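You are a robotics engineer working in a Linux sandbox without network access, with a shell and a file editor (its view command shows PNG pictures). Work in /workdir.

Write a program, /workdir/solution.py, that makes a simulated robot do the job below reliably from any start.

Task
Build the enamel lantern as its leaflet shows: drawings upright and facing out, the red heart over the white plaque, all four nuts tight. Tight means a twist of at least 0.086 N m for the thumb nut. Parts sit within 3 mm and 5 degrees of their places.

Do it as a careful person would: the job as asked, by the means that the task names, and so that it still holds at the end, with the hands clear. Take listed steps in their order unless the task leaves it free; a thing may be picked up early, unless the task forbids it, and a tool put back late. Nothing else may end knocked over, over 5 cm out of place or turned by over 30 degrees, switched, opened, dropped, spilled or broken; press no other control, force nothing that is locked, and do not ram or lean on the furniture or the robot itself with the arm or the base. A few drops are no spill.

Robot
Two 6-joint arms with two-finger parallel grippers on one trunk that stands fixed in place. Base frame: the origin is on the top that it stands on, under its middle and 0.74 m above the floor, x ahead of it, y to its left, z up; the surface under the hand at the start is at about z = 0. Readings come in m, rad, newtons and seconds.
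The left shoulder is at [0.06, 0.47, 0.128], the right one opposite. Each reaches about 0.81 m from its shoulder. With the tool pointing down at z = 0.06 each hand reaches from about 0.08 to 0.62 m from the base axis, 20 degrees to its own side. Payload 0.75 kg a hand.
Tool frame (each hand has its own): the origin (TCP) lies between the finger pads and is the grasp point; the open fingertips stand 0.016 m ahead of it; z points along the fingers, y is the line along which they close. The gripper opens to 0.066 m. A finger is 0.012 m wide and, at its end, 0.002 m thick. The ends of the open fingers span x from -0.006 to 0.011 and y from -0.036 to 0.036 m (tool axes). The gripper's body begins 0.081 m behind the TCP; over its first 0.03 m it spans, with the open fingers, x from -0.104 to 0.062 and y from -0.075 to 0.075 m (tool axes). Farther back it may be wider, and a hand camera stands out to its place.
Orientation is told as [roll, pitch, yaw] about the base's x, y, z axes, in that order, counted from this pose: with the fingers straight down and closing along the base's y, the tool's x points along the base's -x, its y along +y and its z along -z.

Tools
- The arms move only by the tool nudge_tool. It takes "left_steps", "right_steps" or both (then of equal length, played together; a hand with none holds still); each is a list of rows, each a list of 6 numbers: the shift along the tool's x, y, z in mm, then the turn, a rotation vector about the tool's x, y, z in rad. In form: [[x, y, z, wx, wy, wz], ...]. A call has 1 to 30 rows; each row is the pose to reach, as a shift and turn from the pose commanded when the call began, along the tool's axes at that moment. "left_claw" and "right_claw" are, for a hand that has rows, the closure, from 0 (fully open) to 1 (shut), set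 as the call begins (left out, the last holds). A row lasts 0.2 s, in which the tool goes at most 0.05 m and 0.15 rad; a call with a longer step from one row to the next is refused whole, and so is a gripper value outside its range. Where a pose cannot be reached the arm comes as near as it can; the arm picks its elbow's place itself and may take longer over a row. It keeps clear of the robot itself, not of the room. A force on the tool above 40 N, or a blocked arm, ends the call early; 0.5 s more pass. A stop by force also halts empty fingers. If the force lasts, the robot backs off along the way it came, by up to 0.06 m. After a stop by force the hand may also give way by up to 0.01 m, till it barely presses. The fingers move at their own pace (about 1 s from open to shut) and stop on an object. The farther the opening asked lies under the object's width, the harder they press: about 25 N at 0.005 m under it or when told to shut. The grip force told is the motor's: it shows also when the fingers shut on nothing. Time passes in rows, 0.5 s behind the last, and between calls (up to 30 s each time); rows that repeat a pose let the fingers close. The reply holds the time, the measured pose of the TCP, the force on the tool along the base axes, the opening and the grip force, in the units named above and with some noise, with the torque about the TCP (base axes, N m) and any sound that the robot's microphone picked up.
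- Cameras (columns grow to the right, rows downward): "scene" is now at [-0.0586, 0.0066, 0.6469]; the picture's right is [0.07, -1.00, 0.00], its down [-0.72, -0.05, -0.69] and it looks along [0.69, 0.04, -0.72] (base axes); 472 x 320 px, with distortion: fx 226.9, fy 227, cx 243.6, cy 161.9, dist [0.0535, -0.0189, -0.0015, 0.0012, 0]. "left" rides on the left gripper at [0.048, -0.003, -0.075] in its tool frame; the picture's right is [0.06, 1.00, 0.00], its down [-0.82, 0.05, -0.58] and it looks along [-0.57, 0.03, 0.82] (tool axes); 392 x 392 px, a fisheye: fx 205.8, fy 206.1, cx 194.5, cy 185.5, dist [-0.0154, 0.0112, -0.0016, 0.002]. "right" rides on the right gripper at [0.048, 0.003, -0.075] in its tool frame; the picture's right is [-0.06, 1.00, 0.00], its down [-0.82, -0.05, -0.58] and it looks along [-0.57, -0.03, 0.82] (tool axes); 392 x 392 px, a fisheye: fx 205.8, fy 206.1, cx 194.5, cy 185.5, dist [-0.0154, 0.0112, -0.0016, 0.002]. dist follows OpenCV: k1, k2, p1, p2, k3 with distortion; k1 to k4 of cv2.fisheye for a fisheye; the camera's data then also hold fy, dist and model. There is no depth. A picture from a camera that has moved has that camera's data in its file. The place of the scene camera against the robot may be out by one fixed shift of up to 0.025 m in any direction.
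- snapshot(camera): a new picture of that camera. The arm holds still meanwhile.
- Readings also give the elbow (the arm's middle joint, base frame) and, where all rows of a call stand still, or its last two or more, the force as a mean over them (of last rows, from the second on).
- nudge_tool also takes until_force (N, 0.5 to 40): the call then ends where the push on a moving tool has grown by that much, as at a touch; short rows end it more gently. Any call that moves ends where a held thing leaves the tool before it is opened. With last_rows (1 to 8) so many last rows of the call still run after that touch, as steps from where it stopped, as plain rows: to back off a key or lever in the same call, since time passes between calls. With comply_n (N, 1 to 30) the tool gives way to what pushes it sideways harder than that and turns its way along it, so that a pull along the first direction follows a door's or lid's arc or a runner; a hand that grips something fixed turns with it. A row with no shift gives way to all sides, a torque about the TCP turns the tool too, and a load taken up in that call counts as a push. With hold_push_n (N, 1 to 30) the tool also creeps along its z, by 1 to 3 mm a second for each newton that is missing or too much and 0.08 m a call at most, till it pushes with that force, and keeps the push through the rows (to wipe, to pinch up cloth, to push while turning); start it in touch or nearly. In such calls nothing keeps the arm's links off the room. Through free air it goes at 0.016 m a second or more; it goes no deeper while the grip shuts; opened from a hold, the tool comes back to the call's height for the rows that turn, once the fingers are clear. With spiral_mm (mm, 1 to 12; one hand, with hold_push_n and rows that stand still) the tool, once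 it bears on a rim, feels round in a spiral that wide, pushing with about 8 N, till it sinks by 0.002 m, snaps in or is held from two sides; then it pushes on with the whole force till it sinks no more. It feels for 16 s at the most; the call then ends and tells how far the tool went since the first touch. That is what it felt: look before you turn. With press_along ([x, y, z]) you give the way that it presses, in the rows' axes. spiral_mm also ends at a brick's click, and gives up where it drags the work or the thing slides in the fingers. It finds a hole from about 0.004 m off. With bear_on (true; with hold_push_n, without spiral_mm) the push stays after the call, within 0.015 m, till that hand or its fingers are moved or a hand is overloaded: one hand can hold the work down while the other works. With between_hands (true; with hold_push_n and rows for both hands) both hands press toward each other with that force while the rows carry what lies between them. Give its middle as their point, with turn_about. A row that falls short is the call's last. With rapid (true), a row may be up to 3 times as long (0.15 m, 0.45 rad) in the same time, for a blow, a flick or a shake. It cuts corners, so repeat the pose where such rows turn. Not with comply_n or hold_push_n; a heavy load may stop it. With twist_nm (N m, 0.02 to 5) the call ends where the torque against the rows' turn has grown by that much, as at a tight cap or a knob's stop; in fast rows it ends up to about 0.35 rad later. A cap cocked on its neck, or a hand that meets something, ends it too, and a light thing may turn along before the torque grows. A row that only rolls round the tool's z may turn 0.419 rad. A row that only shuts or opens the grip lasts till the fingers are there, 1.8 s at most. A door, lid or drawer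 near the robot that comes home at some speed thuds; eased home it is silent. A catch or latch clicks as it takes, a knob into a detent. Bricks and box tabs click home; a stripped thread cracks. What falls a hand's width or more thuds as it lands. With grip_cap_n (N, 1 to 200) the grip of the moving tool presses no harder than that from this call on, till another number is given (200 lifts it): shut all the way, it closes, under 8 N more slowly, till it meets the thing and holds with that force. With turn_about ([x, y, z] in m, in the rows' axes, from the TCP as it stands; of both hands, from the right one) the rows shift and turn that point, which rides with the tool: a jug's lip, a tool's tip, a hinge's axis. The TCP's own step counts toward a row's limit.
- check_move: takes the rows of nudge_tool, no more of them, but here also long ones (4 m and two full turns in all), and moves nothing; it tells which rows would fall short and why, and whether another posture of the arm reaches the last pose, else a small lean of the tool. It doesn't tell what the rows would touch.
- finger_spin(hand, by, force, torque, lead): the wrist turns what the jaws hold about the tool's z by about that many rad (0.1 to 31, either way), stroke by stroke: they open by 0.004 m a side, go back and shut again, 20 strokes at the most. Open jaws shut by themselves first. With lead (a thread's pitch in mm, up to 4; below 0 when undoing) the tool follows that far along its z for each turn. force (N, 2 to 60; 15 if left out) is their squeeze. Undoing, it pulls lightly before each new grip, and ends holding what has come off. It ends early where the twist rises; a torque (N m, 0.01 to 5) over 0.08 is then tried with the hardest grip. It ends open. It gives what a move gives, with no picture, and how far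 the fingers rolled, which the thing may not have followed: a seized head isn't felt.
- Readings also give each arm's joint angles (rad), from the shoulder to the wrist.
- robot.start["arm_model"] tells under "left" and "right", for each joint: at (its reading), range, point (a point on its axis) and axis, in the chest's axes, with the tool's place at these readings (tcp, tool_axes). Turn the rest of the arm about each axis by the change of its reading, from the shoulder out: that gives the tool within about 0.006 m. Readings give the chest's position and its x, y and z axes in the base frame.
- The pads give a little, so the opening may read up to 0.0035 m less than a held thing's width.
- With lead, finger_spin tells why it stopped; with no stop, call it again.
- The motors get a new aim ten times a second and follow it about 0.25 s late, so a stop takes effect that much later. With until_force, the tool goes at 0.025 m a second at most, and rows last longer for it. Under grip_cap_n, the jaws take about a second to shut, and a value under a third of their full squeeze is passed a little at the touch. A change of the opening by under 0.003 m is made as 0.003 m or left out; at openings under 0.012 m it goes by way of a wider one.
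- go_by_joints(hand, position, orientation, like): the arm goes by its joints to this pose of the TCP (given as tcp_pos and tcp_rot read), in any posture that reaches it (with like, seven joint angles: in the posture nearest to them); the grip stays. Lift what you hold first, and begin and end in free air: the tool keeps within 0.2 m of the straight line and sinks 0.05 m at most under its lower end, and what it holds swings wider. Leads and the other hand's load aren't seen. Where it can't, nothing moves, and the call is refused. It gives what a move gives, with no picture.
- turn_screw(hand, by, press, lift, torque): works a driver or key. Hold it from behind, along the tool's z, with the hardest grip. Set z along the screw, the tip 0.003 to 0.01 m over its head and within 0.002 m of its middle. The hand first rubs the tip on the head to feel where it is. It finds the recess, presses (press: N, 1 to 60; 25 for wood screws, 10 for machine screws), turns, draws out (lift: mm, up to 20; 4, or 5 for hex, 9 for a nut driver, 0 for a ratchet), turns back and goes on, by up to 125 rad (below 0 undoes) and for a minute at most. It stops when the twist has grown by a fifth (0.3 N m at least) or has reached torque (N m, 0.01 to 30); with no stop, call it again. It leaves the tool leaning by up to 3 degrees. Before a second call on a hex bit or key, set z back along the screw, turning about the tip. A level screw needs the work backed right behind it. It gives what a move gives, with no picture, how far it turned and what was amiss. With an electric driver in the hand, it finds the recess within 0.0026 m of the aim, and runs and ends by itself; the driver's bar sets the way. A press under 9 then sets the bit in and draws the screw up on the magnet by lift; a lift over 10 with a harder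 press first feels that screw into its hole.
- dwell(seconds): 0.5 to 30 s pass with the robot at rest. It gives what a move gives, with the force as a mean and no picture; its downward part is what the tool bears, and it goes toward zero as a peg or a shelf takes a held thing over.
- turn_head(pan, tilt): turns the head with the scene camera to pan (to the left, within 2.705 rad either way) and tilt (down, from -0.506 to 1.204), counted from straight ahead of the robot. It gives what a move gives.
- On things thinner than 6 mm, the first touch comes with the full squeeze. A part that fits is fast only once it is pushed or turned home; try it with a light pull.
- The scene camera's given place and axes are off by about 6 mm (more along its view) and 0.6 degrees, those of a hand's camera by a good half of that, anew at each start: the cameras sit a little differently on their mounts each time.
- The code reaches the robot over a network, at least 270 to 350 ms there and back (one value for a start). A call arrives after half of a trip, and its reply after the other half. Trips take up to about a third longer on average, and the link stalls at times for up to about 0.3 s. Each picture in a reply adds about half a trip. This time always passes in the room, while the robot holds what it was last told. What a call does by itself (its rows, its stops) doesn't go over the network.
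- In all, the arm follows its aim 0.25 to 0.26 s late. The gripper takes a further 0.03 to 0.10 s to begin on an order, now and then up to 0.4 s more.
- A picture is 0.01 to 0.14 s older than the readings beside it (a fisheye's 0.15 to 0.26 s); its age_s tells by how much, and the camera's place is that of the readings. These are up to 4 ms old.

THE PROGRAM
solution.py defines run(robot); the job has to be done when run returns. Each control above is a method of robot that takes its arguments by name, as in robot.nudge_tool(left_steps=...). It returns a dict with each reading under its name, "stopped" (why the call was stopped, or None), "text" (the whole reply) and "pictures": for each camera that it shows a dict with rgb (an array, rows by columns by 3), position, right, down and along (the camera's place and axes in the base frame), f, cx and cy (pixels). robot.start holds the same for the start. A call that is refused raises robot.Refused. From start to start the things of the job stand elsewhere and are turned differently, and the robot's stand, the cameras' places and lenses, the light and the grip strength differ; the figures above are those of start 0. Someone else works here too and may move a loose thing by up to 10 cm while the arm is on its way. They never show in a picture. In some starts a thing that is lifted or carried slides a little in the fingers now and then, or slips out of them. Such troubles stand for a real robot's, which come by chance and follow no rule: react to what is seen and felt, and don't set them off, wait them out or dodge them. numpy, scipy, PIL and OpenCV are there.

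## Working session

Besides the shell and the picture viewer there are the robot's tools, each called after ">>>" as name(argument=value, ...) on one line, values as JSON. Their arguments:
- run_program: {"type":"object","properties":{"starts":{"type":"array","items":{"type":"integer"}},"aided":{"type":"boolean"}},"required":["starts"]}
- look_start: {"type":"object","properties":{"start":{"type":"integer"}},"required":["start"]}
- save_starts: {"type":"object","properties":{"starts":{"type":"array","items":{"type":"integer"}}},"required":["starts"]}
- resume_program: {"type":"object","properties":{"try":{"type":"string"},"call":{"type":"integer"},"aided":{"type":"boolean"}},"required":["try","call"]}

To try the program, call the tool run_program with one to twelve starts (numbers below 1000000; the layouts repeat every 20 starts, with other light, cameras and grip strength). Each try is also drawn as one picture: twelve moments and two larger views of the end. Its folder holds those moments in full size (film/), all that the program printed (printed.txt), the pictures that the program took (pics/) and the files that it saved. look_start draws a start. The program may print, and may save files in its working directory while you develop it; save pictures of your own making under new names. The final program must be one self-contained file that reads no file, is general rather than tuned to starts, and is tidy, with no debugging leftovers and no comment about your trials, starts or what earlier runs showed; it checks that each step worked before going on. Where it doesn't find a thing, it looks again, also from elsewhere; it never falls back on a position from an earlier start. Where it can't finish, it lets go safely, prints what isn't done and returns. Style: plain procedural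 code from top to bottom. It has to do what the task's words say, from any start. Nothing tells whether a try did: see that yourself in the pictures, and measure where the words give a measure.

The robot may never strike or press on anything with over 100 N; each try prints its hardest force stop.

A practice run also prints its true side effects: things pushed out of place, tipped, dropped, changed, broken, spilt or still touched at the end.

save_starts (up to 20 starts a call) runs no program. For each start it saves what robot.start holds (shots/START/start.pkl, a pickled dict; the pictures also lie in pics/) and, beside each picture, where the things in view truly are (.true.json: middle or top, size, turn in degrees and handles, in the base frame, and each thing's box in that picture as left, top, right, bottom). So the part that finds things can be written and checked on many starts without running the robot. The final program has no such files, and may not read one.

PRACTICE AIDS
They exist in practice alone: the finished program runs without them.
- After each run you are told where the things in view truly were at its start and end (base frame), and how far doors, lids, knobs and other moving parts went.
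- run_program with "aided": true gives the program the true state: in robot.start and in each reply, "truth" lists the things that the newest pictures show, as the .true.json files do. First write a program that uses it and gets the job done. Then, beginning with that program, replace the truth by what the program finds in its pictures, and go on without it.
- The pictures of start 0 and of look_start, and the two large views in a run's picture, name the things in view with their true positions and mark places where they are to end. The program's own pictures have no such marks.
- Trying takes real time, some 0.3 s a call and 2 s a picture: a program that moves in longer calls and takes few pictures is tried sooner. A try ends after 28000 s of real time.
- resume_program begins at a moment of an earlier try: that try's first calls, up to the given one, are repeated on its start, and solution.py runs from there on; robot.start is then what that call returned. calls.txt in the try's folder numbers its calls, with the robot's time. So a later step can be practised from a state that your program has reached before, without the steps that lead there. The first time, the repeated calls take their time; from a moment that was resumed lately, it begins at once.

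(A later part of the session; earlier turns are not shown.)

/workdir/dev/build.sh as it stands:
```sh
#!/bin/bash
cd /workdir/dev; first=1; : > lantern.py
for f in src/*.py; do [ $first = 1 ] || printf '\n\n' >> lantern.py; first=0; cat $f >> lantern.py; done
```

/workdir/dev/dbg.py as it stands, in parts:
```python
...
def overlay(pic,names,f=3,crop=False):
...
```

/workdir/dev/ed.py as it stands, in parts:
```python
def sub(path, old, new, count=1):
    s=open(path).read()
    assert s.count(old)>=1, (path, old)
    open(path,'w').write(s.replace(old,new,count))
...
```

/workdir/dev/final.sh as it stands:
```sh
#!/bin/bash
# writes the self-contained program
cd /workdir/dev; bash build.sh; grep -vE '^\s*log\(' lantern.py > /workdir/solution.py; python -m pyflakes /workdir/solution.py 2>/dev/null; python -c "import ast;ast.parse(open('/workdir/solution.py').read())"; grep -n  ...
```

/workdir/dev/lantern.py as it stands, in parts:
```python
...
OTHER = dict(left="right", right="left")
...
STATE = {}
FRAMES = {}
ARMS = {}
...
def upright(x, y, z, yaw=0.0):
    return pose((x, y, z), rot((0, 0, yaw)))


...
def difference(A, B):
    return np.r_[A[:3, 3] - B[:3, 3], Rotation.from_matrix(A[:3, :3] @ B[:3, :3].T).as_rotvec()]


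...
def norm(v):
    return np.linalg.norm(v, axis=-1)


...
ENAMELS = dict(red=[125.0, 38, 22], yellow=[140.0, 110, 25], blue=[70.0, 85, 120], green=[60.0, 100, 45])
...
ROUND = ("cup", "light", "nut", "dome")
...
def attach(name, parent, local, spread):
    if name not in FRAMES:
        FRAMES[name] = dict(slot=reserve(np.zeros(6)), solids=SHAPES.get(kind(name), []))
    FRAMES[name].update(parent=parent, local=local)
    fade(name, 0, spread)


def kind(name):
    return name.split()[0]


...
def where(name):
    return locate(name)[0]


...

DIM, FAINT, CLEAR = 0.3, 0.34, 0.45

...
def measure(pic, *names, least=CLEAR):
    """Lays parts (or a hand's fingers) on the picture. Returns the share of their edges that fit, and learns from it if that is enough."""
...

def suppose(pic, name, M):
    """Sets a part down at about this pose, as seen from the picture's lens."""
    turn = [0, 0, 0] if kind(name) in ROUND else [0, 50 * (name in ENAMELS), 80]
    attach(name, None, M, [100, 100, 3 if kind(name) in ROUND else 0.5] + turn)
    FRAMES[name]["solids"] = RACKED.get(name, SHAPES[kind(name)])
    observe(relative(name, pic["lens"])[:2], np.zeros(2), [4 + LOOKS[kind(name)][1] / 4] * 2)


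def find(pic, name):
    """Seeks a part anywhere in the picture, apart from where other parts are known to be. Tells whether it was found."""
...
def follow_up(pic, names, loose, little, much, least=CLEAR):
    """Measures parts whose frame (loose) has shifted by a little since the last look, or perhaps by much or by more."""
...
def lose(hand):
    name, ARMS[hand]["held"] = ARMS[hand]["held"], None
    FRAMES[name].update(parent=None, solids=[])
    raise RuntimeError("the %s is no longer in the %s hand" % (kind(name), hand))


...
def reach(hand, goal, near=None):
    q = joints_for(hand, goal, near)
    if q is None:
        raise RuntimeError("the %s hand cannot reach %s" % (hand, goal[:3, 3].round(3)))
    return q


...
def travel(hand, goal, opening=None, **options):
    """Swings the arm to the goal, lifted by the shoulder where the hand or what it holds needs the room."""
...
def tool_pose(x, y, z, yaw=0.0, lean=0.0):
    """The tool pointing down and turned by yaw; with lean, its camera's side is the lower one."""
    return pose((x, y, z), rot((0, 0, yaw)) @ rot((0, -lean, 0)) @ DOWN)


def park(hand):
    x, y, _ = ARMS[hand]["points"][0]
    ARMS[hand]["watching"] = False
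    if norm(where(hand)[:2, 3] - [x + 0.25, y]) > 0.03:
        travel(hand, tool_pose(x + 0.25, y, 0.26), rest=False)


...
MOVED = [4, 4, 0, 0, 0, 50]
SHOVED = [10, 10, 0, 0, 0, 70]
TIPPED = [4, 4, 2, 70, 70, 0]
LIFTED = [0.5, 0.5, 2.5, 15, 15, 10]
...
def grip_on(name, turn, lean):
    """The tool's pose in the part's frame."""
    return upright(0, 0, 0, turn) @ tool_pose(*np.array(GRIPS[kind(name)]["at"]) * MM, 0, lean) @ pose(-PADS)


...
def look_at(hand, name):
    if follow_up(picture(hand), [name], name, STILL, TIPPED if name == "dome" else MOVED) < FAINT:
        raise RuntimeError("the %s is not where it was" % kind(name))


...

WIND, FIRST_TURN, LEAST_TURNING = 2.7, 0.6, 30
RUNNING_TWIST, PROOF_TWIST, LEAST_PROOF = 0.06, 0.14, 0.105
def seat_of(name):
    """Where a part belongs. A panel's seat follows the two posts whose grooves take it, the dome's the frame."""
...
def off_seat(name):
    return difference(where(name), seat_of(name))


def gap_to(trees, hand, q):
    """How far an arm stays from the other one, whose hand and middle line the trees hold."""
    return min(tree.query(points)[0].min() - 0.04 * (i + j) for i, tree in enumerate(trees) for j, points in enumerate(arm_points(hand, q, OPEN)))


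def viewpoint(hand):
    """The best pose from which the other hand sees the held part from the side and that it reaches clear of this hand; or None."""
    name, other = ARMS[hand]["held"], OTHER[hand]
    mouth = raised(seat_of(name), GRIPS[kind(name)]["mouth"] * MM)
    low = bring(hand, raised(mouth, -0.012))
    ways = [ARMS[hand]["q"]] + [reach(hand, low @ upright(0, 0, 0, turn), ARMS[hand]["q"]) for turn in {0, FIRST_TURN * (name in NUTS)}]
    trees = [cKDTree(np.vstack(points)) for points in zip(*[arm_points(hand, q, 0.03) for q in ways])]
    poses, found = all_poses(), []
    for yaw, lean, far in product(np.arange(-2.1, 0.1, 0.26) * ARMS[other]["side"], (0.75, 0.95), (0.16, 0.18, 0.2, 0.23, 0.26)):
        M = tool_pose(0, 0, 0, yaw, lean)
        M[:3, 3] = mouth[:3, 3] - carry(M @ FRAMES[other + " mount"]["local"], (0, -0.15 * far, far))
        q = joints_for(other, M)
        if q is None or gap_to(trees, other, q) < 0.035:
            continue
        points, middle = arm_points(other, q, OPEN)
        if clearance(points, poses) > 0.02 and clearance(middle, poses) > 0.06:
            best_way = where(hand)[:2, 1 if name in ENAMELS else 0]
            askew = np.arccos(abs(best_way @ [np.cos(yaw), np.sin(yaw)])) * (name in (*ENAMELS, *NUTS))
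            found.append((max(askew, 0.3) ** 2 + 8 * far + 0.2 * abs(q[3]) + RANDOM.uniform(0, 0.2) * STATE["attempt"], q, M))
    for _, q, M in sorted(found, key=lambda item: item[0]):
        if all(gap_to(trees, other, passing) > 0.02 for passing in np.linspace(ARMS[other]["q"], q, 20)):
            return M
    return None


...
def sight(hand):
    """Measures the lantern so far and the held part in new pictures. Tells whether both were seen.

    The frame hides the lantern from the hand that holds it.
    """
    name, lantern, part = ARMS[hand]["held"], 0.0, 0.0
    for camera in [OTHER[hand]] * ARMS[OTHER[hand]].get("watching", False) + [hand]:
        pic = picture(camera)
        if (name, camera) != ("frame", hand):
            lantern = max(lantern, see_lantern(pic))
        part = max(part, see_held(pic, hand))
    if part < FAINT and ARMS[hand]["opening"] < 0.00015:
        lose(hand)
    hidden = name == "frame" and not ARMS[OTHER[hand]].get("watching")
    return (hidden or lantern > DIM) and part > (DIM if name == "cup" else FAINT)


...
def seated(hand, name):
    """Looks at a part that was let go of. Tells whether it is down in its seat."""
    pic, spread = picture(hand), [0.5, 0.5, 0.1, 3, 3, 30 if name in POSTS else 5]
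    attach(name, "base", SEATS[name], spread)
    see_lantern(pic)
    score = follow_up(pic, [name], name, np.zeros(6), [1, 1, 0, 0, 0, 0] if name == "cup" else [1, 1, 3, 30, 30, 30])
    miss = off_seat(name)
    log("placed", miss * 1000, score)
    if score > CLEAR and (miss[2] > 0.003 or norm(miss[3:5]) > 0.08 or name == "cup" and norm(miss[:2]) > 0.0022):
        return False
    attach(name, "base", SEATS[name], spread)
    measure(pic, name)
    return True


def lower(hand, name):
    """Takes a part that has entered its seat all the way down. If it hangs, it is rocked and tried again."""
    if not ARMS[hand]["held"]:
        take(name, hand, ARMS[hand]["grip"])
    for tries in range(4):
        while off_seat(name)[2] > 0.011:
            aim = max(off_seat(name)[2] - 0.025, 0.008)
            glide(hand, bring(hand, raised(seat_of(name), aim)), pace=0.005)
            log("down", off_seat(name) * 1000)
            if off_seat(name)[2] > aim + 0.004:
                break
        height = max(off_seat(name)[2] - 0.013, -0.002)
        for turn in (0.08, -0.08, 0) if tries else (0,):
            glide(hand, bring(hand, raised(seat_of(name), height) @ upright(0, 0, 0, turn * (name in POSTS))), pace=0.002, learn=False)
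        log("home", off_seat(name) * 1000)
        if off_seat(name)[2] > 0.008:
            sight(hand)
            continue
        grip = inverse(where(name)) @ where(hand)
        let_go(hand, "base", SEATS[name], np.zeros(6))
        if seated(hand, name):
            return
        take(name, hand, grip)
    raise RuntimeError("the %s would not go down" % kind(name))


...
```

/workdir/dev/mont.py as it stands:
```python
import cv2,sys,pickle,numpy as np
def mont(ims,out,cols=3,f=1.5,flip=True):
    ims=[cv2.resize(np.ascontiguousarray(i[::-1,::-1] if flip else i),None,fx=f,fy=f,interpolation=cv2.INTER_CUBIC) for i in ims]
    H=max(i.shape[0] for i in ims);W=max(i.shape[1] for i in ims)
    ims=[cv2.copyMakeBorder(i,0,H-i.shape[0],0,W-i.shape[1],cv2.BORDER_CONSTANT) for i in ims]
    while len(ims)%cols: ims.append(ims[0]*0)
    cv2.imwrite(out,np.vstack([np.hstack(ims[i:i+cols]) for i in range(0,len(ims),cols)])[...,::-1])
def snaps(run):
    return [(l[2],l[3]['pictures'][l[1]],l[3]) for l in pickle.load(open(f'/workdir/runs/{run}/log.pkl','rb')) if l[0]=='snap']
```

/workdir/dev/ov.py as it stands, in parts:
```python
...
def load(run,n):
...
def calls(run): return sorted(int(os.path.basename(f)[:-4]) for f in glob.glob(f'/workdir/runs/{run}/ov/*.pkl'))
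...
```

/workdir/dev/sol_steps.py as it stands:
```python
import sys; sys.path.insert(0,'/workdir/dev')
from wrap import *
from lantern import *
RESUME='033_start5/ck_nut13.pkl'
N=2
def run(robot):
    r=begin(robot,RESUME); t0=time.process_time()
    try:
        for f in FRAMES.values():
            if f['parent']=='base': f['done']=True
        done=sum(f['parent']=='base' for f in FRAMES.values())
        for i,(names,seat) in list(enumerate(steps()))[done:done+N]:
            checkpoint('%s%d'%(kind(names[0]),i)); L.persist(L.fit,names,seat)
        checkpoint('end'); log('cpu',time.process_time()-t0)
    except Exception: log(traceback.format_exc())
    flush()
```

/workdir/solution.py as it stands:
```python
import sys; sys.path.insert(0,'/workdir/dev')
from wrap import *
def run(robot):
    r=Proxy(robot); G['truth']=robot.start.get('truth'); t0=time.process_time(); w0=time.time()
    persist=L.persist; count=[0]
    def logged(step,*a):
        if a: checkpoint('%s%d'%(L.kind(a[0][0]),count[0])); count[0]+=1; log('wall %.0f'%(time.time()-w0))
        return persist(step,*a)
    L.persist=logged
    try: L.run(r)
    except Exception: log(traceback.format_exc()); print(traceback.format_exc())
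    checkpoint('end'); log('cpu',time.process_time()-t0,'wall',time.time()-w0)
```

```bash
cd /workdir/dev; cat > t_pl.py <<'E'
import sys,re,glob; sys.path.insert(0,'/workdir/dev')
for run in sorted(glob.glob('/workdir/runs/03[58]_*')):
    tag=''; prev=''
    for l in open(run+'/log.txt'):
        if 'CHECKPOINT' in l: tag=l.split()[-1]
        if '] home' in l: prev=l.strip()
        if '] placed' in l:
            m=re.search(r'placed \[(.*?)\] (\S+)',l); v=[float(x) for x in m[1].split()]
            if v[2]>2 or max(abs(v[3]),abs(v[4]))>50 or float(m[2])<0.4 and 'cup' not in tag: print(run.split('/')[-1],tag,prev[:70],'|',l.strip()[:90])
E
python t_pl.py; python ov.py 038_start21 261,314,322 1.4
```

```text
035_start13 yellow6 [238 558s] home [-0.1  0.7 -0.   4.9  2.4 -1.9] | [241 562s] placed [ -0.1  -0.1   3.5  -5.7 -21.2 -12.2] 0.582476800916157
035_start13 red7 [281 670s] home [-0.1  1.9  0.8  6.4  3.5 -3. ] | [284 675s] placed [-0.5  0.4  2.7  1.4 13.6 -1.1] 0.6283213260411198
035_start17 red7 [336 814s] home [ 1.   1.9  1.3  6.8 -2.2  1.4] | [339 819s] placed [ 0.9  0.4  7.7 -0.7 -4.9  0.9] 0.5646639051124223
035_start19 blue8 [366 873s] home [ 1.4  1.3  1.6  6.9 -6.7  1.5] | [369 878s] placed [-0.3  0.2  0.  -0.4  0.  -6.5] 0.35147685171040954
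035_start36 red7 [313 708s] home [ 0.9  1.3  1.5  6.2 -3.7 -0.4] | [316 713s] placed [-0.6  0.4  7.  -0.3 10.8 -3.5] 0.6329767647840411
035_start7 yellow6 [265 619s] home [-0.2  0.4  0.4  2.2 -2.7 -1.9] | [268 624s] placed [ 0.   0.6  0.   0.   0.  -2.6] 0.23600108623587238
038_start21 yellow6 [258 611s] home [ 0.9  1.5  0.4  8.2 -4.9 -1.5] | [261 617s] placed [-0.6  1.6 10.8 17.8  7.3 -1.5] 0.7414282970097661
038_start21 yellow6 [311 746s] home [-0.5  0.2  0.5 -1.1  0.3 -1.4] | [314 751s] placed [-0.5 -0.3  4.8  2.  -4.5 12.6] 0.6041074942101081
038_start26 green9 [448 1081s] home [ 1.2  1.7  1.5  6.6 -3.9 -3.5] | [451 1086s] placed [ 0.1  0.4  2.3 -1.1 10.9 -0.3] 0.6993734306657194
038_start31 red7 [338 806s] home [ 0.6  1.7  1.3  5.2 -2.5  3.8] | [341 811s] placed [ 0.1  0.6  4.6 -1.9  3.  11.2] 0.4603140664043257
038_start34 yellow6 [246 571s] home [ 0.1  0.9  0.6  7.6 -0.8  3.1] | [249 576s] placed [-0.2  3.3  2.1 34.5  0.8 -4.5] 0.6164088247632706
038_start40 green9 [407 985s] home [ 1.1  2.2  1.5  7.8 -5.5 -3.1] | [410 990s] placed [  1.6   0.7   7.3   9.4 -15.  -19.8] 0.46569421771648295
```

View /workdir/tmp/a.png

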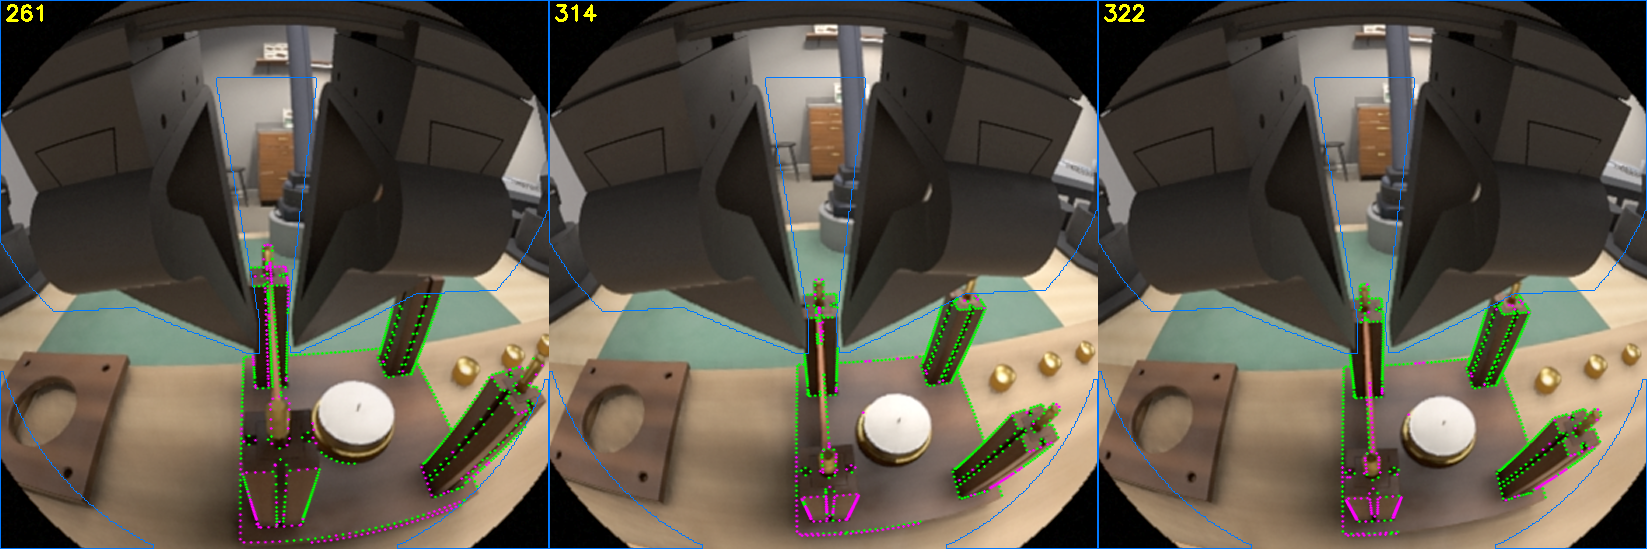

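```bash
cd /workdir/dev; cp -r src src_038; python - <<'E'
import re,glob,collections,numpy as np
H=collections.defaultdict(list)
for run in sorted(glob.glob('/workdir/runs/03[58]_*')):
    tag=''
    for l in open(run+'/log.txt'):
        if 'CHECKPOINT' in l: tag=re.sub(r'\d','',l.split()[-1]); tag='panel' if tag in('red','blue','green','yellow') else tag
        if '] home' in l: H[tag].append(float(re.search(r'home \[(.*?)\]',l)[1].split()[2]))
for k,v in H.items(): print(k,len(v),np.sort(v)[[0,len(v)//2]],np.sort(v)[-9:])
E
grep -h -B9 -A12 "placed" ../runs/038_start26/log.txt | awk '/CHECKPOINT post2/,/CHECKPOINT post3/' | cut -c1-200 | tail -32; cat ed.py
```

```text
cup 24 [-1.8  1.3] [1.5 1.7 1.8 1.9 2.2 2.4 2.6 2.8 2.9]
light 24 [0.3 0.7] [0.8 0.9 0.9 0.9 1.  1.  1.2 1.3 2.2]
post 102 [-0.2  0.5] [ 4.7  4.7  4.8 26.2 26.5 50.1 52.5 54.2 59.5]
panel 102 [-0.3  1.1] [ 3.5  4.4  4.6  6.8  7.   7.4 10.6 10.6 10.7]
frame 21 [-0.5  0.3] [0.5 0.6 0.7 0.8 1.  1.  1.2 3.3 3.8]
dome 20 [-0.5  0.2] [0.2 0.3 0.3 0.4 0.5 0.5 0.6 0.7 0.7]
[126 320s] CHECKPOINT post2
[126 320s] wall 536
[126 320s] plan post 4 left [ 465.3  243.6   87.9   25.1 -599.6   81.2]
[128 328s] travel l 20 at [462.7 244.1 134.6] miss [-2.6  0.5  1.6] dq [ -0.6 -12.2   9.5   9.5  -4.5   1.8] F [-1.2  0.8 -1. ] op 65.9
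[129 328s] pic left post4=0.83
[130 331s] glide l 5 at [466.4 241.2 110.3] miss [ 1.2 -2.2  0.3] dq [ 0.9  3.3 -4.6  1.9 -5.1 -5.8] F [ 2.  -1.6 -0.4] op 33.9
[131 331s] pic left post4=0.77
[132 334s] glide l 7 at [464.1 243.6  86.2] miss [-1.   0.2 -1.8] dq [ 1.4  3.6 -1.   3.8  6.3 -0.2] F [ 0.4  0.1 -0.6] op 33.9
[133 338s] settle l 11 at [462.4 243.2  86.3] miss [-2.6 -0.2 -1.8] dq [ 1.8 -2.3  7.7  6.7 -3.2 -7.2] F [-1.   0.5 -2.6] op 33.9
--
[151 380s] home [-0.2 -0.4 26.5  2.2  2.2  3.7]
[152 380s] pic left base=0.64 post4=0.68
[153 383s] glide l 6 at [351.4 -73.1  96.7] miss [-0.1 -1.4  1.4] dq [ 1.8 -1.2 -0.5  0.7 -6.  -0.1] F [ 1.1 -2.   0. ] op 17.6
[153 383s] down [ 0.1 -1.8  9.4 -6.  -4.   0.7]
[154 386s] glide l 9 at [351.1 -72.4  91.7] miss [ 0.1 -0.7  6.3] dq [ 1.2 -8.9 -3.5 -4.2  2.8 -1.5] F [-2.1  2.5  1.7] op 17.6
[155 389s] glide l 5 at [351.8 -71.9  88.1] miss [-0.1 -0.2  2.8] dq [-1.3 -0.3 -8.2  2.7 11.2  8.1] F [-3.5  1.4 -0.2] op 17.6
[156 391s] glide l 3 at [352.  -72.2  87.3] miss [ 0.5 -0.5  2. ] dq [-1.3  1.4 -8.9  1.4  8.7 -1.4] F [ 0.  -2.1  3.2] op 17.6
[156 391s] home [ 0.4 -0.5 -0.  -1.   1.3 -3.1]
[158 396s] glide l 7 at [352.9 -69.8 106.6] miss [ 0.6  1.4 -4.6] dq [-1.9  7.5 -1.3 -2.5  5.7 -2.7] F [ 4.3 -6.9  0.5] op 29.4
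[159 396s] placed [ 0.4 -0.6 -0.2 16.2 -0.3 -1.9] 0.6882021877259681
[159 396s] pic left lantern=0.60 post4=0.61
[160 398s] glide l 3 at [352.8 -68.7 139.4] miss [-0.1  1.4 -0.6] dq [ 0.2 -0.9  0.9 -6.4  5.4  5.2] F [ 0.9 -2.  -1. ] op 29.4
[160 398s] DONE base[ 9.4  1.5 -0.6]([0.303, -0.035, 0.057], [0.006, 0.109], -92.0, 0) post4[8.9 0.5 0.4]([0.343, -0.077, 0.057], [0.019, 0.094], 178.0, 0)
[160 398s] CHECKPOINT post3
def sub(path, old, new, count=1):
    s=open(path).read()
    assert s.count(old)>=1, (path, old)
    open(path,'w').write(s.replace(old,new,count))
P='/workdir/dev/src/'
a,b,c,d,e,f,g,z=[P+n+'.py' for n in 'a_geometry b_kit c_filter d_seeing e_arms f_survey g_handling z_run'.split()]
```

```bash
cd /workdir/dev; python - <<'E'
from ed import *
sub(g,'''    """Looks at a part that was let go of. Tells whether it is down in its seat."""''','''    """Looks at a part that was let go of. Tells whether it is down in its seat, as far as the hand's camera shows that."""''')
sub(g,'''[1, 1, 0, 0, 0, 0] if name == "cup" else''','''[1, 1, 0, 0, 0, 0] if name in ("cup", *ENAMELS) else''')
sub(g,'''        if off_seat(name)[2] > 0.008:
            sight(hand)''','''        if off_seat(name)[2] > (0.004 if name in ENAMELS else 0.008):
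            sight(hand)''')
sub(g,'''part > (DIM if name == "cup" else FAINT)''','''part > (MURKY if name == "cup" else FAINT)''')
sub(d,'''DIM, FAINT, CLEAR = 0.3, 0.34, 0.45''','''MURKY, DIM, FAINT, CLEAR = 0.2, 0.3, 0.34, 0.45''')
sub(g,'''        if q is None or gap_to(trees, other, q) < 0.035:''','''        if q is None or q[1] < -LEAN_BACK or gap_to(trees, other, q) < 0.035:''')
sub(g,'''    """The best pose from which the other hand sees the held part from the side and that it reaches clear of this hand; or None."""''',
'''    """The best pose from which the other hand sees the held part from the side and that it reaches clear of this hand; or None.

    The upper arm may lean back only a little, or it would swing out past the table's side.
    """''')
sub(g,'''WIND, FIRST_TURN''','''LEAN_BACK = 0.26
WIND, FIRST_TURN''')
sub(e,'''    if norm(where(hand)[:2, 3] - [x + 0.25, y]) > 0.03:
        travel(hand, tool_pose(x + 0.25, y, 0.26), rest=False)''','''    if norm(where(hand)[:2, 3] - [x + 0.29, y]) > 0.03:
        travel(hand, tool_pose(x + 0.29, y, 0.26), rest=False)''')
# a fallen part may lie askew
sub(e,'''FRAMES[name].update(parent=None, solids=[])''','''FRAMES[name].update(parent=None, solids=[], fallen=True)''')
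sub(d,'''def suppose(pic, name, M):
    """Sets a part down at about this pose, as seen from the picture's lens."""
    turn = [0, 0, 0] if kind(name) in ROUND else [0, 50 * (name in ENAMELS), 80]
    attach(name, None, M, [100, 100, 3 if kind(name) in ROUND else 0.5] + turn)''','''def askew(name):
    """Whether this is the frame after a fall, when it may lie tilted or beside its cradle."""
    return name == "frame" and FRAMES.get(name, {}).get("fallen", False)


def suppose(pic, name, M):
    """Sets a part down at about this pose, as seen from the picture's lens."""
    spread = [3, 0, 0, 0] if kind(name) in ROUND else [5, 100, 100, 200] if askew(name) else [0.5, 0, 50 * (name in ENAMELS), 80]
    attach(name, None, M, [100, 100] + spread)''')
sub(g,'''    """The tool's pose in the part's frame."""
    return upright(0, 0, 0, turn) @ tool_pose''','''    """The tool's pose in the part's frame. On a frame that lies askew the fingertips stay above its underside."""
    return upright(0, 0, 0.006 * askew(name), turn) @ tool_pose''')
E
bash build.sh; cat > t_vp.py <<'E'
import sys,re; sys.path.insert(0,'/workdir/dev')
from ov import *
import time
for run in sys.argv[1:]:
    last=None; out=[]
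    for n in calls(run):
        d=pickle.load(open('/workdir/runs/%s/ov/%03d.pkl'%(run,n),'rb'))
        for h,a in d['A'].items():
            o=d['A'][L.OTHER[h]]
            if a['held'] and o.get('watching') and a['held']!=last and L.OTHER[h]=='right':
                last=a['held']; pic,d=load(run,n); other=L.OTHER[h]; q_old=L.ARMS[other]['q'].copy(); M_old=L.where(other)
                x,y,_=L.ARMS[other]['points'][0]; L.ARMS[other]['q']=qp=L.reach(other,L.tool_pose(x+0.29,y,0.26)); L.STATE['attempt']=0
                M=L.viewpoint(h)
                if M is None: print(run,n,last,'NONE',q_old); continue
                q=L.reach(other,M); s=L.seat_of(last)[:3,3]
                if q_old[1]<-0.22: print(run,n,last,'old',q_old[:2],(M_old[:3,3]-s)*1000,'new',q[:2],(M[:3,3]-s)*1000,'park',qp[1].round(2))
E
python t_vp.py 038_start29 038_start28 038_start22 038_start32 038_start38 2>&1 | cut -c1-200
```

```text
038_start29 450 nut 3 old [ 1.13 -0.32] [-28.64 -99.44  56.09] new [ 0.86 -0.16] [ -1.16 -90.77  31.02] park -0.25
038_start29 627 nut 1 old [ 1.69 -0.29] [-44.87 -85.49  57.85] new [ 0.92 -0.15] [ 22.22 -88.02  31.02] park -0.24
038_start29 959 dome old [ 1.35 -0.3 ] [ -35.16 -127.81   64.24] new [0.71 0.16] [  68.13 -123.12   37.97] park -0.24
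038_start28 860 nut 3 old [ 1.28 -0.26] [ -28.45 -100.38   53.38] new [ 1.28 -0.25] [-28.04 -99.26  55.66] park -0.24
038_start28 979 dome old [ 1.04 -0.46] [ -35.91 -127.4    67.42] new [ 0.51 -0.06] [  34.19 -136.49   37.97] park -0.24
038_start22 903 dome old [ 0.98 -0.4 ] [ -39.16 -130.2    70.92] new [ 0.98 -0.26] [ -29.93 -106.63   33.2 ] park -0.22
038_start32 682 nut 2 old [ 0.98 -0.29] [ -36.34 -126.36   65.34] new [ 0.77 -0.17] [  -2.13 -131.54   66.28] park -0.23
038_start32 796 nut 4 old [ 1.31 -0.4 ] [ -38.04 -124.88   70.53] new [ 0.82 -0.15] [  31.75 -127.67   66.28] park -0.23
038_start38 637 nut 3 old [ 1.21 -0.38] [-26.68 -98.5   59.11] new [ 0.93 -0.22] [ -1.16 -90.77  31.02] park -0.25
038_start38 940 dome old [ 1.14 -0.29] [ -37.06 -128.06   65.67] new [ 1.42 -0.26] [ -67.21 -113.09   65.28] park -0.25
```

```bash
cd /workdir/dev; cat > t_fr.py <<'E'
import sys,re; sys.path.insert(0,'/workdir/dev')
from ov import *
for n in (470,479,489):
    pic,d=load('038_start26',n); L.FRAMES['frame']['fallen']=True
    ok=L.find(pic,'frame'); M=L.where('frame'); print(n,ok,L.difference(M,np.eye(4))*1000,L.measure(pic,'frame',least=2))
    F=dict(L.FRAMES['frame']); sl=F['slot']; e=L.STATE['mean'][sl].copy(); C=L.STATE['cov'][sl,sl].copy()
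    pic,d=load('038_start26',n+3)
    L.attach('frame',None,M,[4,4,4,50,50,50]); L.FRAMES['frame']['solids']=L.SHAPES['frame']
    s=L.follow_up(pic,['frame'],'frame',L.STILL,L.MOVED); print('   hand',s,L.difference(L.where('frame'),np.eye(4))*1000)
im=dbg.overlay(pic,['frame'],2); cv2.imwrite('/workdir/tmp/a.png',im[::-1,::-1,::-1])
E
python t_fr.py
```

```text
470 True [ 296.87 -201.16   14.85   30.86   -4.94 -162.68] 0.5917688834338783
   hand 0.5901551768686977 [ 297.44 -201.6    15.64  146.3     7.67  -89.65]
479 True [ 296.78 -201.05   14.91   29.56   -5.19 -164.61] 0.5969567859114975
   hand 0.5396159644265777 [ 297.7  -201.42   15.97  146.43   10.04  -92.35]
489 True [ 296.92 -201.35   14.78   38.28   -1.15 -162.83] 0.6005875825301138
   hand 0.5548591038689541 [ 297.53 -201.51   15.57  144.57   11.34  -88.11]
```

```bash
cd /workdir/dev; python - <<'E'
from ed import *
sub(g,'TIPPED = [4, 4, 2, 70, 70, 0]','TIPPED = [4, 4, 2, 70, 70, 50]')
sub(g,'TIPPED if name == "dome" else MOVED','TIPPED if name == "dome" or askew(name) else MOVED')
E
bash build.sh; sed -e "s#^RESUME=.*#RESUME='038_start26/ck_frame10.pkl'#; s#^N=.*#N=1#" sol_steps.py > ../solution.py
```

```text
(no output)
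```

>>> resume_program(try="038_start26", call=452, aided=true)

```text
start 26: the program ran to its end; ended at 1208 s after 55 calls; force stops 0; side effects: none; picture: runs/039_start26/film.png
truly, at the start (base frame, m): lantern base middle [0.339, -0.051, 0.057], turned -91.0 degrees; candle cup middle [0.362, 0.073, 0.011], turned 89.0 degrees; tea light middle [0.351, 0.17, 0.015], turned 7.0 degrees; grooved post middle [0.452, 0.061, 0.058], turned -91.0 degrees; grooved post middle [0.454, 0.121, 0.058], turned -91.0 degrees; grooved post middle [0.455, 0.181, 0.058], turned -91.0 degrees; grooved post middle [0.457, 0.241, 0.058], turned -91.0 degrees; red heart panel middle [0.451, -0.294, 0.045], turned -91.0 degrees; yellow star panel middle [0.388, -0.193, 0.045], turned -91.0 degrees; green leaf panel middle [0.385, -0.293, 0.045], turned -91.0 degrees; blue flower panel middle [0.454, -0.194, 0.045], turned -91.0 degrees; top frame middle [0.284, -0.235, 0.019], turned -91.0 degrees; copper dome middle [0.362, 0.339, 0.018], turned 151.0 degrees; thumb nut middle [0.277, 0.065, 0.014], turned 89.0 degrees; thumb nut middle [0.279, 0.125, 0.014], turned 89.0 degrees; thumb nut middle [0.28, 0.185, 0.014], turned 89.0 degrees
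truly, at the end (base frame, m): lantern base middle [0.302, -0.033, 0.057], turned -93.0 degrees; candle cup middle [0.301, -0.032, 0.027], turned 53.0 degrees; tea light middle [0.301, -0.033, 0.032], turned -44.0 degrees; grooved post middle [0.264, 0.011, 0.057], turned 177.0 degrees; grooved post middle [0.346, 0.006, 0.057], turned 177.0 degrees; grooved post middle [0.258, -0.071, 0.057], turned 178.0 degrees; red heart panel middle [0.261, -0.03, 0.059], turned -93.0 degrees; yellow star panel middle [0.3, -0.073, 0.059], turned -4.0 degrees; green leaf panel middle [0.344, -0.034, 0.059], turned 87.0 degrees; blue flower panel middle [0.305, 0.009, 0.059], turned 176.0 degrees; top frame middle [0.302, -0.032, 0.098], turned -93.0 degrees; copper dome middle [0.362, 0.339, 0.018], turned 151.0 degrees; thumb nut middle [0.277, 0.066, 0.014], turned 89.0 degrees; thumb nut middle [0.279, 0.126, 0.014], turned 89.0 degrees; thumb nut middle [0.28, 0.186, 0.014], turned 89.0 degrees; thumb nut middle [0.264, 0.29, 0.014], turned 104.0 degrees
the frame is no longer in the right hand
```

```bash
cd /workdir; cut -c1-220 runs/039_start26/log.txt | head -120
```

```text
[452 0s] CHECKPOINT frame10
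[452 0s] plan frame right [ 250.6 -229.5   26.1    0.     0.  1538.3]
[453 1092s] travel l 4 at [348.9 465.3 257.9] miss [-0.9 -4.7 -1.9] dq [ -4.4  -4.9  11.9  29.9  -9.1 -23.3] F [-3.4  0.  -2.6] op 65.9
[454 1096s] travel r 11 at [ 252.  -227.5   75.8] miss [1.5 1.8 4.4] dq [-1.3 -9.4 -6.4  1.8  2.3 -1.3] F [ 0.  -1.  -0.1] op 65.9
[455 1096s] pic right frame=0.59
[456 1099s] glide r 6 at [ 250.  -230.4   45. ] miss [-0.9 -0.8 -3.2] dq [ 0.8  8.8  2.4 -0.1 -2.3  0.9] F [ 0.5  0.4 -1.8] op 41.0
[457 1099s] pic right frame=0.58
[458 1102s] glide r 6 at [ 251.5 -228.7   25.2] miss [ 0.6  1.  -1. ] dq [ 2.   5.2 -2.5 -2.7 -3.4  1.5] F [ 0.6  0.9 -1.7] op 41.0
[460 1108s] glide r 12 at [ 251.8 -229.2   71.7] miss [-0.  -0.8  1.4] dq [-0.  -8.   4.1 -2.8 -1.8  1.9] F [1.  1.2 0.1] op 24.6
[461 1108s] pic right frame=0.69
[462 1112s] !! nudge_tool stopped in row 7 (right hand): the held thing left the tool; the commanded pose is now the measured one []
[462 1112s] FAIL the frame is no longer in the right hand
[464 1116s] glide l 2 at [348.9 461.2 272.3] miss [-1.8 -3.9 -2. ] dq [ -5.2  -8.3  15.8  26.8  -9.5 -19.7] F [ 1.9 -0.1  0.3] op 65.9
[466 1120s] glide r 2 at [ 273.9 -155.7  150.5] miss [ 0.2 -1.7 -1.8] dq [-0.2  6.6 -2.5 -5.2 10.6  0.2] F [1.  0.1 0. ] op 9.9
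[467 1124s] travel r 18 at [ 349.7 -469.7  257.9] miss [-0.5  0.3 -2. ] dq [-7.3  2.4  4.8 12.1  0.1 -1.6] F [ 0.   0.9 -0.9] op 9.9
[468 1124s] plan frame right [ 251.5 -195.7   31.9   35.2  -48.2 1431.9]
[468 1124s] pic scene lantern=0.65 frame=0.62 dome=0.74 nut1=0.91 nut2=0.89 nut3=0.87 nut4=0.80
[470 1132s] travel r 18 at [ 250.9 -195.4   76.8] miss [-0.6  0.2 -0. ] dq [ 2.9  1.5 -1.8 -2.   3.6  6.6] F [-0.3 -0.4 -0.9] op 65.9
[471 1132s] pic right frame=0.62
[472 1135s] glide r 5 at [ 252.  -200.6   53.5] miss [ 0.2 -0.5 -1.5] dq [-0.5  3.5  1.5 -1.6 -2.7 -1.1] F [ 0.9  1.6 -1.8] op 41.0
[473 1135s] pic right frame=0.56
[474 1139s] glide r 7 at [ 252.7 -200.1   33.3] miss [ 0.3 -0.3  0.7] dq [-0.7 -0.1 -3.  -2.3  6.   2.1] F [-0.7 -0.9 -0.4] op 41.0
[476 1145s] glide r 12 at [ 254.3 -199.6   79.7] miss [1.3 0.2 1. ] dq [-0.8 -2.2 -1.1 -3.5 -2.8  5. ] F [-0.7  1.5  0. ] op 25.0
[477 1145s] pic right frame=0.68
[478 1150s] travel r 15 at [271.  -24.9 146.6] miss [ 1.3  0.1 -0.6] dq [-1.8  6.4 -8.2 -1.6  6.5 -7.7] F [1.4 0.3 0.4] op 25.0
[480 1159s] travel l 21 at [341.3  75.  138.4] miss [ 2.6 -2.4  1.9] dq [  0.4   5.  -10.9   5.7  -1.2   5.9] F [ 3.  -2.3 -0.1] op 65.9
[481 1159s] pic left lantern=0.57 frame=0.32
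[482 1159s] pic right frame=0.73
[483 1163s] glide r 2 at [270.5 -24.8 138. ] miss [ 0.9  0.2 -2.9] dq [-0.7  7.6 -2.5 -1.7  0.3  4.5] F [2.  3.7 0.2] op 25.0
[484 1163s] pic left lantern=0.58 frame=0.30
[485 1163s] line_up frame [-0.8  0.1 -7.4  5.9 -1.1  5.2] sd [0.5 0.5 0.3 3.7 3.1 2.5]
[485 1163s] pic right frame=0.73
[486 1168s] settle r 11 at [268.2 -26.6 129.2] miss [-1.4 -1.6 -1.3] dq [ 2.1 -6.1 14.4 -1.8 -6.9  3.2] F [-0.3 -1.2 -2.1] op 25.0
[487 1168s] pic left lantern=0.59 frame=0.35
[488 1168s] line_up frame [ 1.5  1.8  0.9 -0.2  2.5  1.2] sd [0.4 0.5 0.2 3.6 2.9 2.5]
[488 1168s] pic right frame=0.73
[489 1173s] settle r 11 at [268.5 -24.6 130.7] miss [-1.2  0.3  0.2] dq [ 3.5 -2.1  2.6 -2.3 -1.7  0. ] F [-0.9  0.4 -1.2] op 25.0
[490 1173s] pic left lantern=0.56 frame=0.37
[491 1173s] line_up frame [ 1.2 -0.4 -0.4 -1.6  3.8 -3.4] sd [0.4 0.5 0.2 3.5 2.7 2.5]
[491 1173s] pic right frame=0.72
[492 1178s] settle r 11 at [269.1 -25.3 129.2] miss [-0.7 -0.5 -1.3] dq [ 0.7 -0.1  4.6  0.2 -1.8 -0.5] F [-0.9 -3.5 -1.3] op 24.6
[493 1178s] pic left lantern=0.59 frame=0.38
[494 1178s] line_up frame [ 0.7  0.5  1.4  1.7 -0.3 -0.9] sd [0.3 0.5 0.2 3.4 2.6 2.5]
[494 1178s] pic right frame=0.72
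[495 1184s] settle r 11 at [269.4 -25.1 129.4] miss [-0.4 -0.3 -1.1] dq [ 0.2  2.2  0.4  0.5  1.8 -0.7] F [-0.4 -1.1 -1.2] op 24.6
[496 1184s] pic left lantern=0.60 frame=0.37
[497 1184s] line_up frame [ 0.4  0.4  1.3  2.9 -1.5 -0.6] sd [0.3 0.5 0.2 3.5 2.6 2.5]
[497 1184s] pic right frame=0.72
[498 1188s] dip r 5 at [269.7 -25.4 120.1] miss [ 0.3 -0.2 -0.3] dq [-0.4  2.7 -3.4 -0.9  4.   0.2] F [-0.9 -1.3 -0.9] op 24.6
[498 1188s] dipped -7.351787658881268
[499 1188s] pic left lantern=0.59 frame=0.51
[500 1188s] seen True -7.359049579562946 [ -0.2  -0.9   7.6 -23.4   9.9  -0.2] base[ 9.8  3.  -0.8]([0.302, -0.033, 0.057], [0.006, 0.109], -93.0, 0) frame[9.5 2.1 2.9]([0.302, -0.033, 0.105], [0.099, 0.111], -94.0, 2)
[500 1188s] pic right frame=0.73
[502 1197s] travel l 22 at [346.4 467.1 263.6] miss [-3.4 -3.1  3.8] dq [ -6.3 -17.    3.7  24.3   2.9 -14.2] F [-0.9  0.3 -2.3] op 65.9
[503 1200s] glide r 9 at [269.8 -24.3 112.6] miss [0.1 0.5 2.4] dq [ 0.5 -0.2 -8.  -0.5  7.5 -2.1] F [1.8 3.7 5.1] op 24.6
[503 1200s] home [ 0.1  0.7  0.4  0.6 -0.4  2.7]
[505 1206s] glide r 7 at [269.7 -23.9 136.3] miss [ 0.2  0.6 -1.2] dq [ 0.5  4.3 -3.  -0.8  0.5  0.9] F [-0.3 -1.5 -2.4] op 36.8
[506 1206s] placed [ 0.2  0.5  0.   0.8 -0.7  0.3] 0.6771009578261264
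[506 1206s] pic right lantern=0.64 frame=0.67
[507 1208s] glide r 2 at [270.3 -23.3 150.9] miss [ 0.6  0.9 -0.2] dq [-0.4  4.2 -6.3 -0.   2.  -0.2] F [2.1 4.6 0.4] op 36.8
[507 1208s] DONE base[ 9.8  3.1 -0.7]([0.302, -0.033, 0.057], [0.006, 0.109], -93.0, 0) frame[9.9 2.5 0.3]([0.302, -0.032, 0.098], [0.094, 0.102], -93.0, 0)
[507 1208s] CHECKPOINT end
[507 1208s] cpu 11.481297193
```

```bash
cd /workdir/dev; bash final.sh; cd ..; python - <<'E'
import re,ast
s=open('solution.py').read()
t=ast.parse(s)
names=[n.name for n in t.body if isinstance(n,ast.FunctionDef)]
for n in t.body:
    if isinstance(n,ast.Assign):
        for x in n.targets: names+=[y.id for y in ast.walk(x) if isinstance(y,ast.Name)]
print('unused',[n for n in names if len(re.findall(r'\b'+n+r'\b',s))<2])
for f in t.body:
    if isinstance(f,ast.FunctionDef):
        st={y.id for y in ast.walk(f) if isinstance(y,ast.Name) and isinstance(y.ctx,ast.Store)}; ld={y.id for y in ast.walk(f) if isinstance(y,ast.Name) and isinstance(y.ctx,ast.Load)}
        args={a.arg for a in f.args.args}
        if (st|args)-ld-{'_'}: print(f.name,(st|args)-ld-{'_'})
print(max(map(len,s.split('\n'))), [w for w in ('open(','truth','pickle','sys.') if w in s])
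E
```

```text
1492 /workdir/solution.py
unused ['run']
151 []
```

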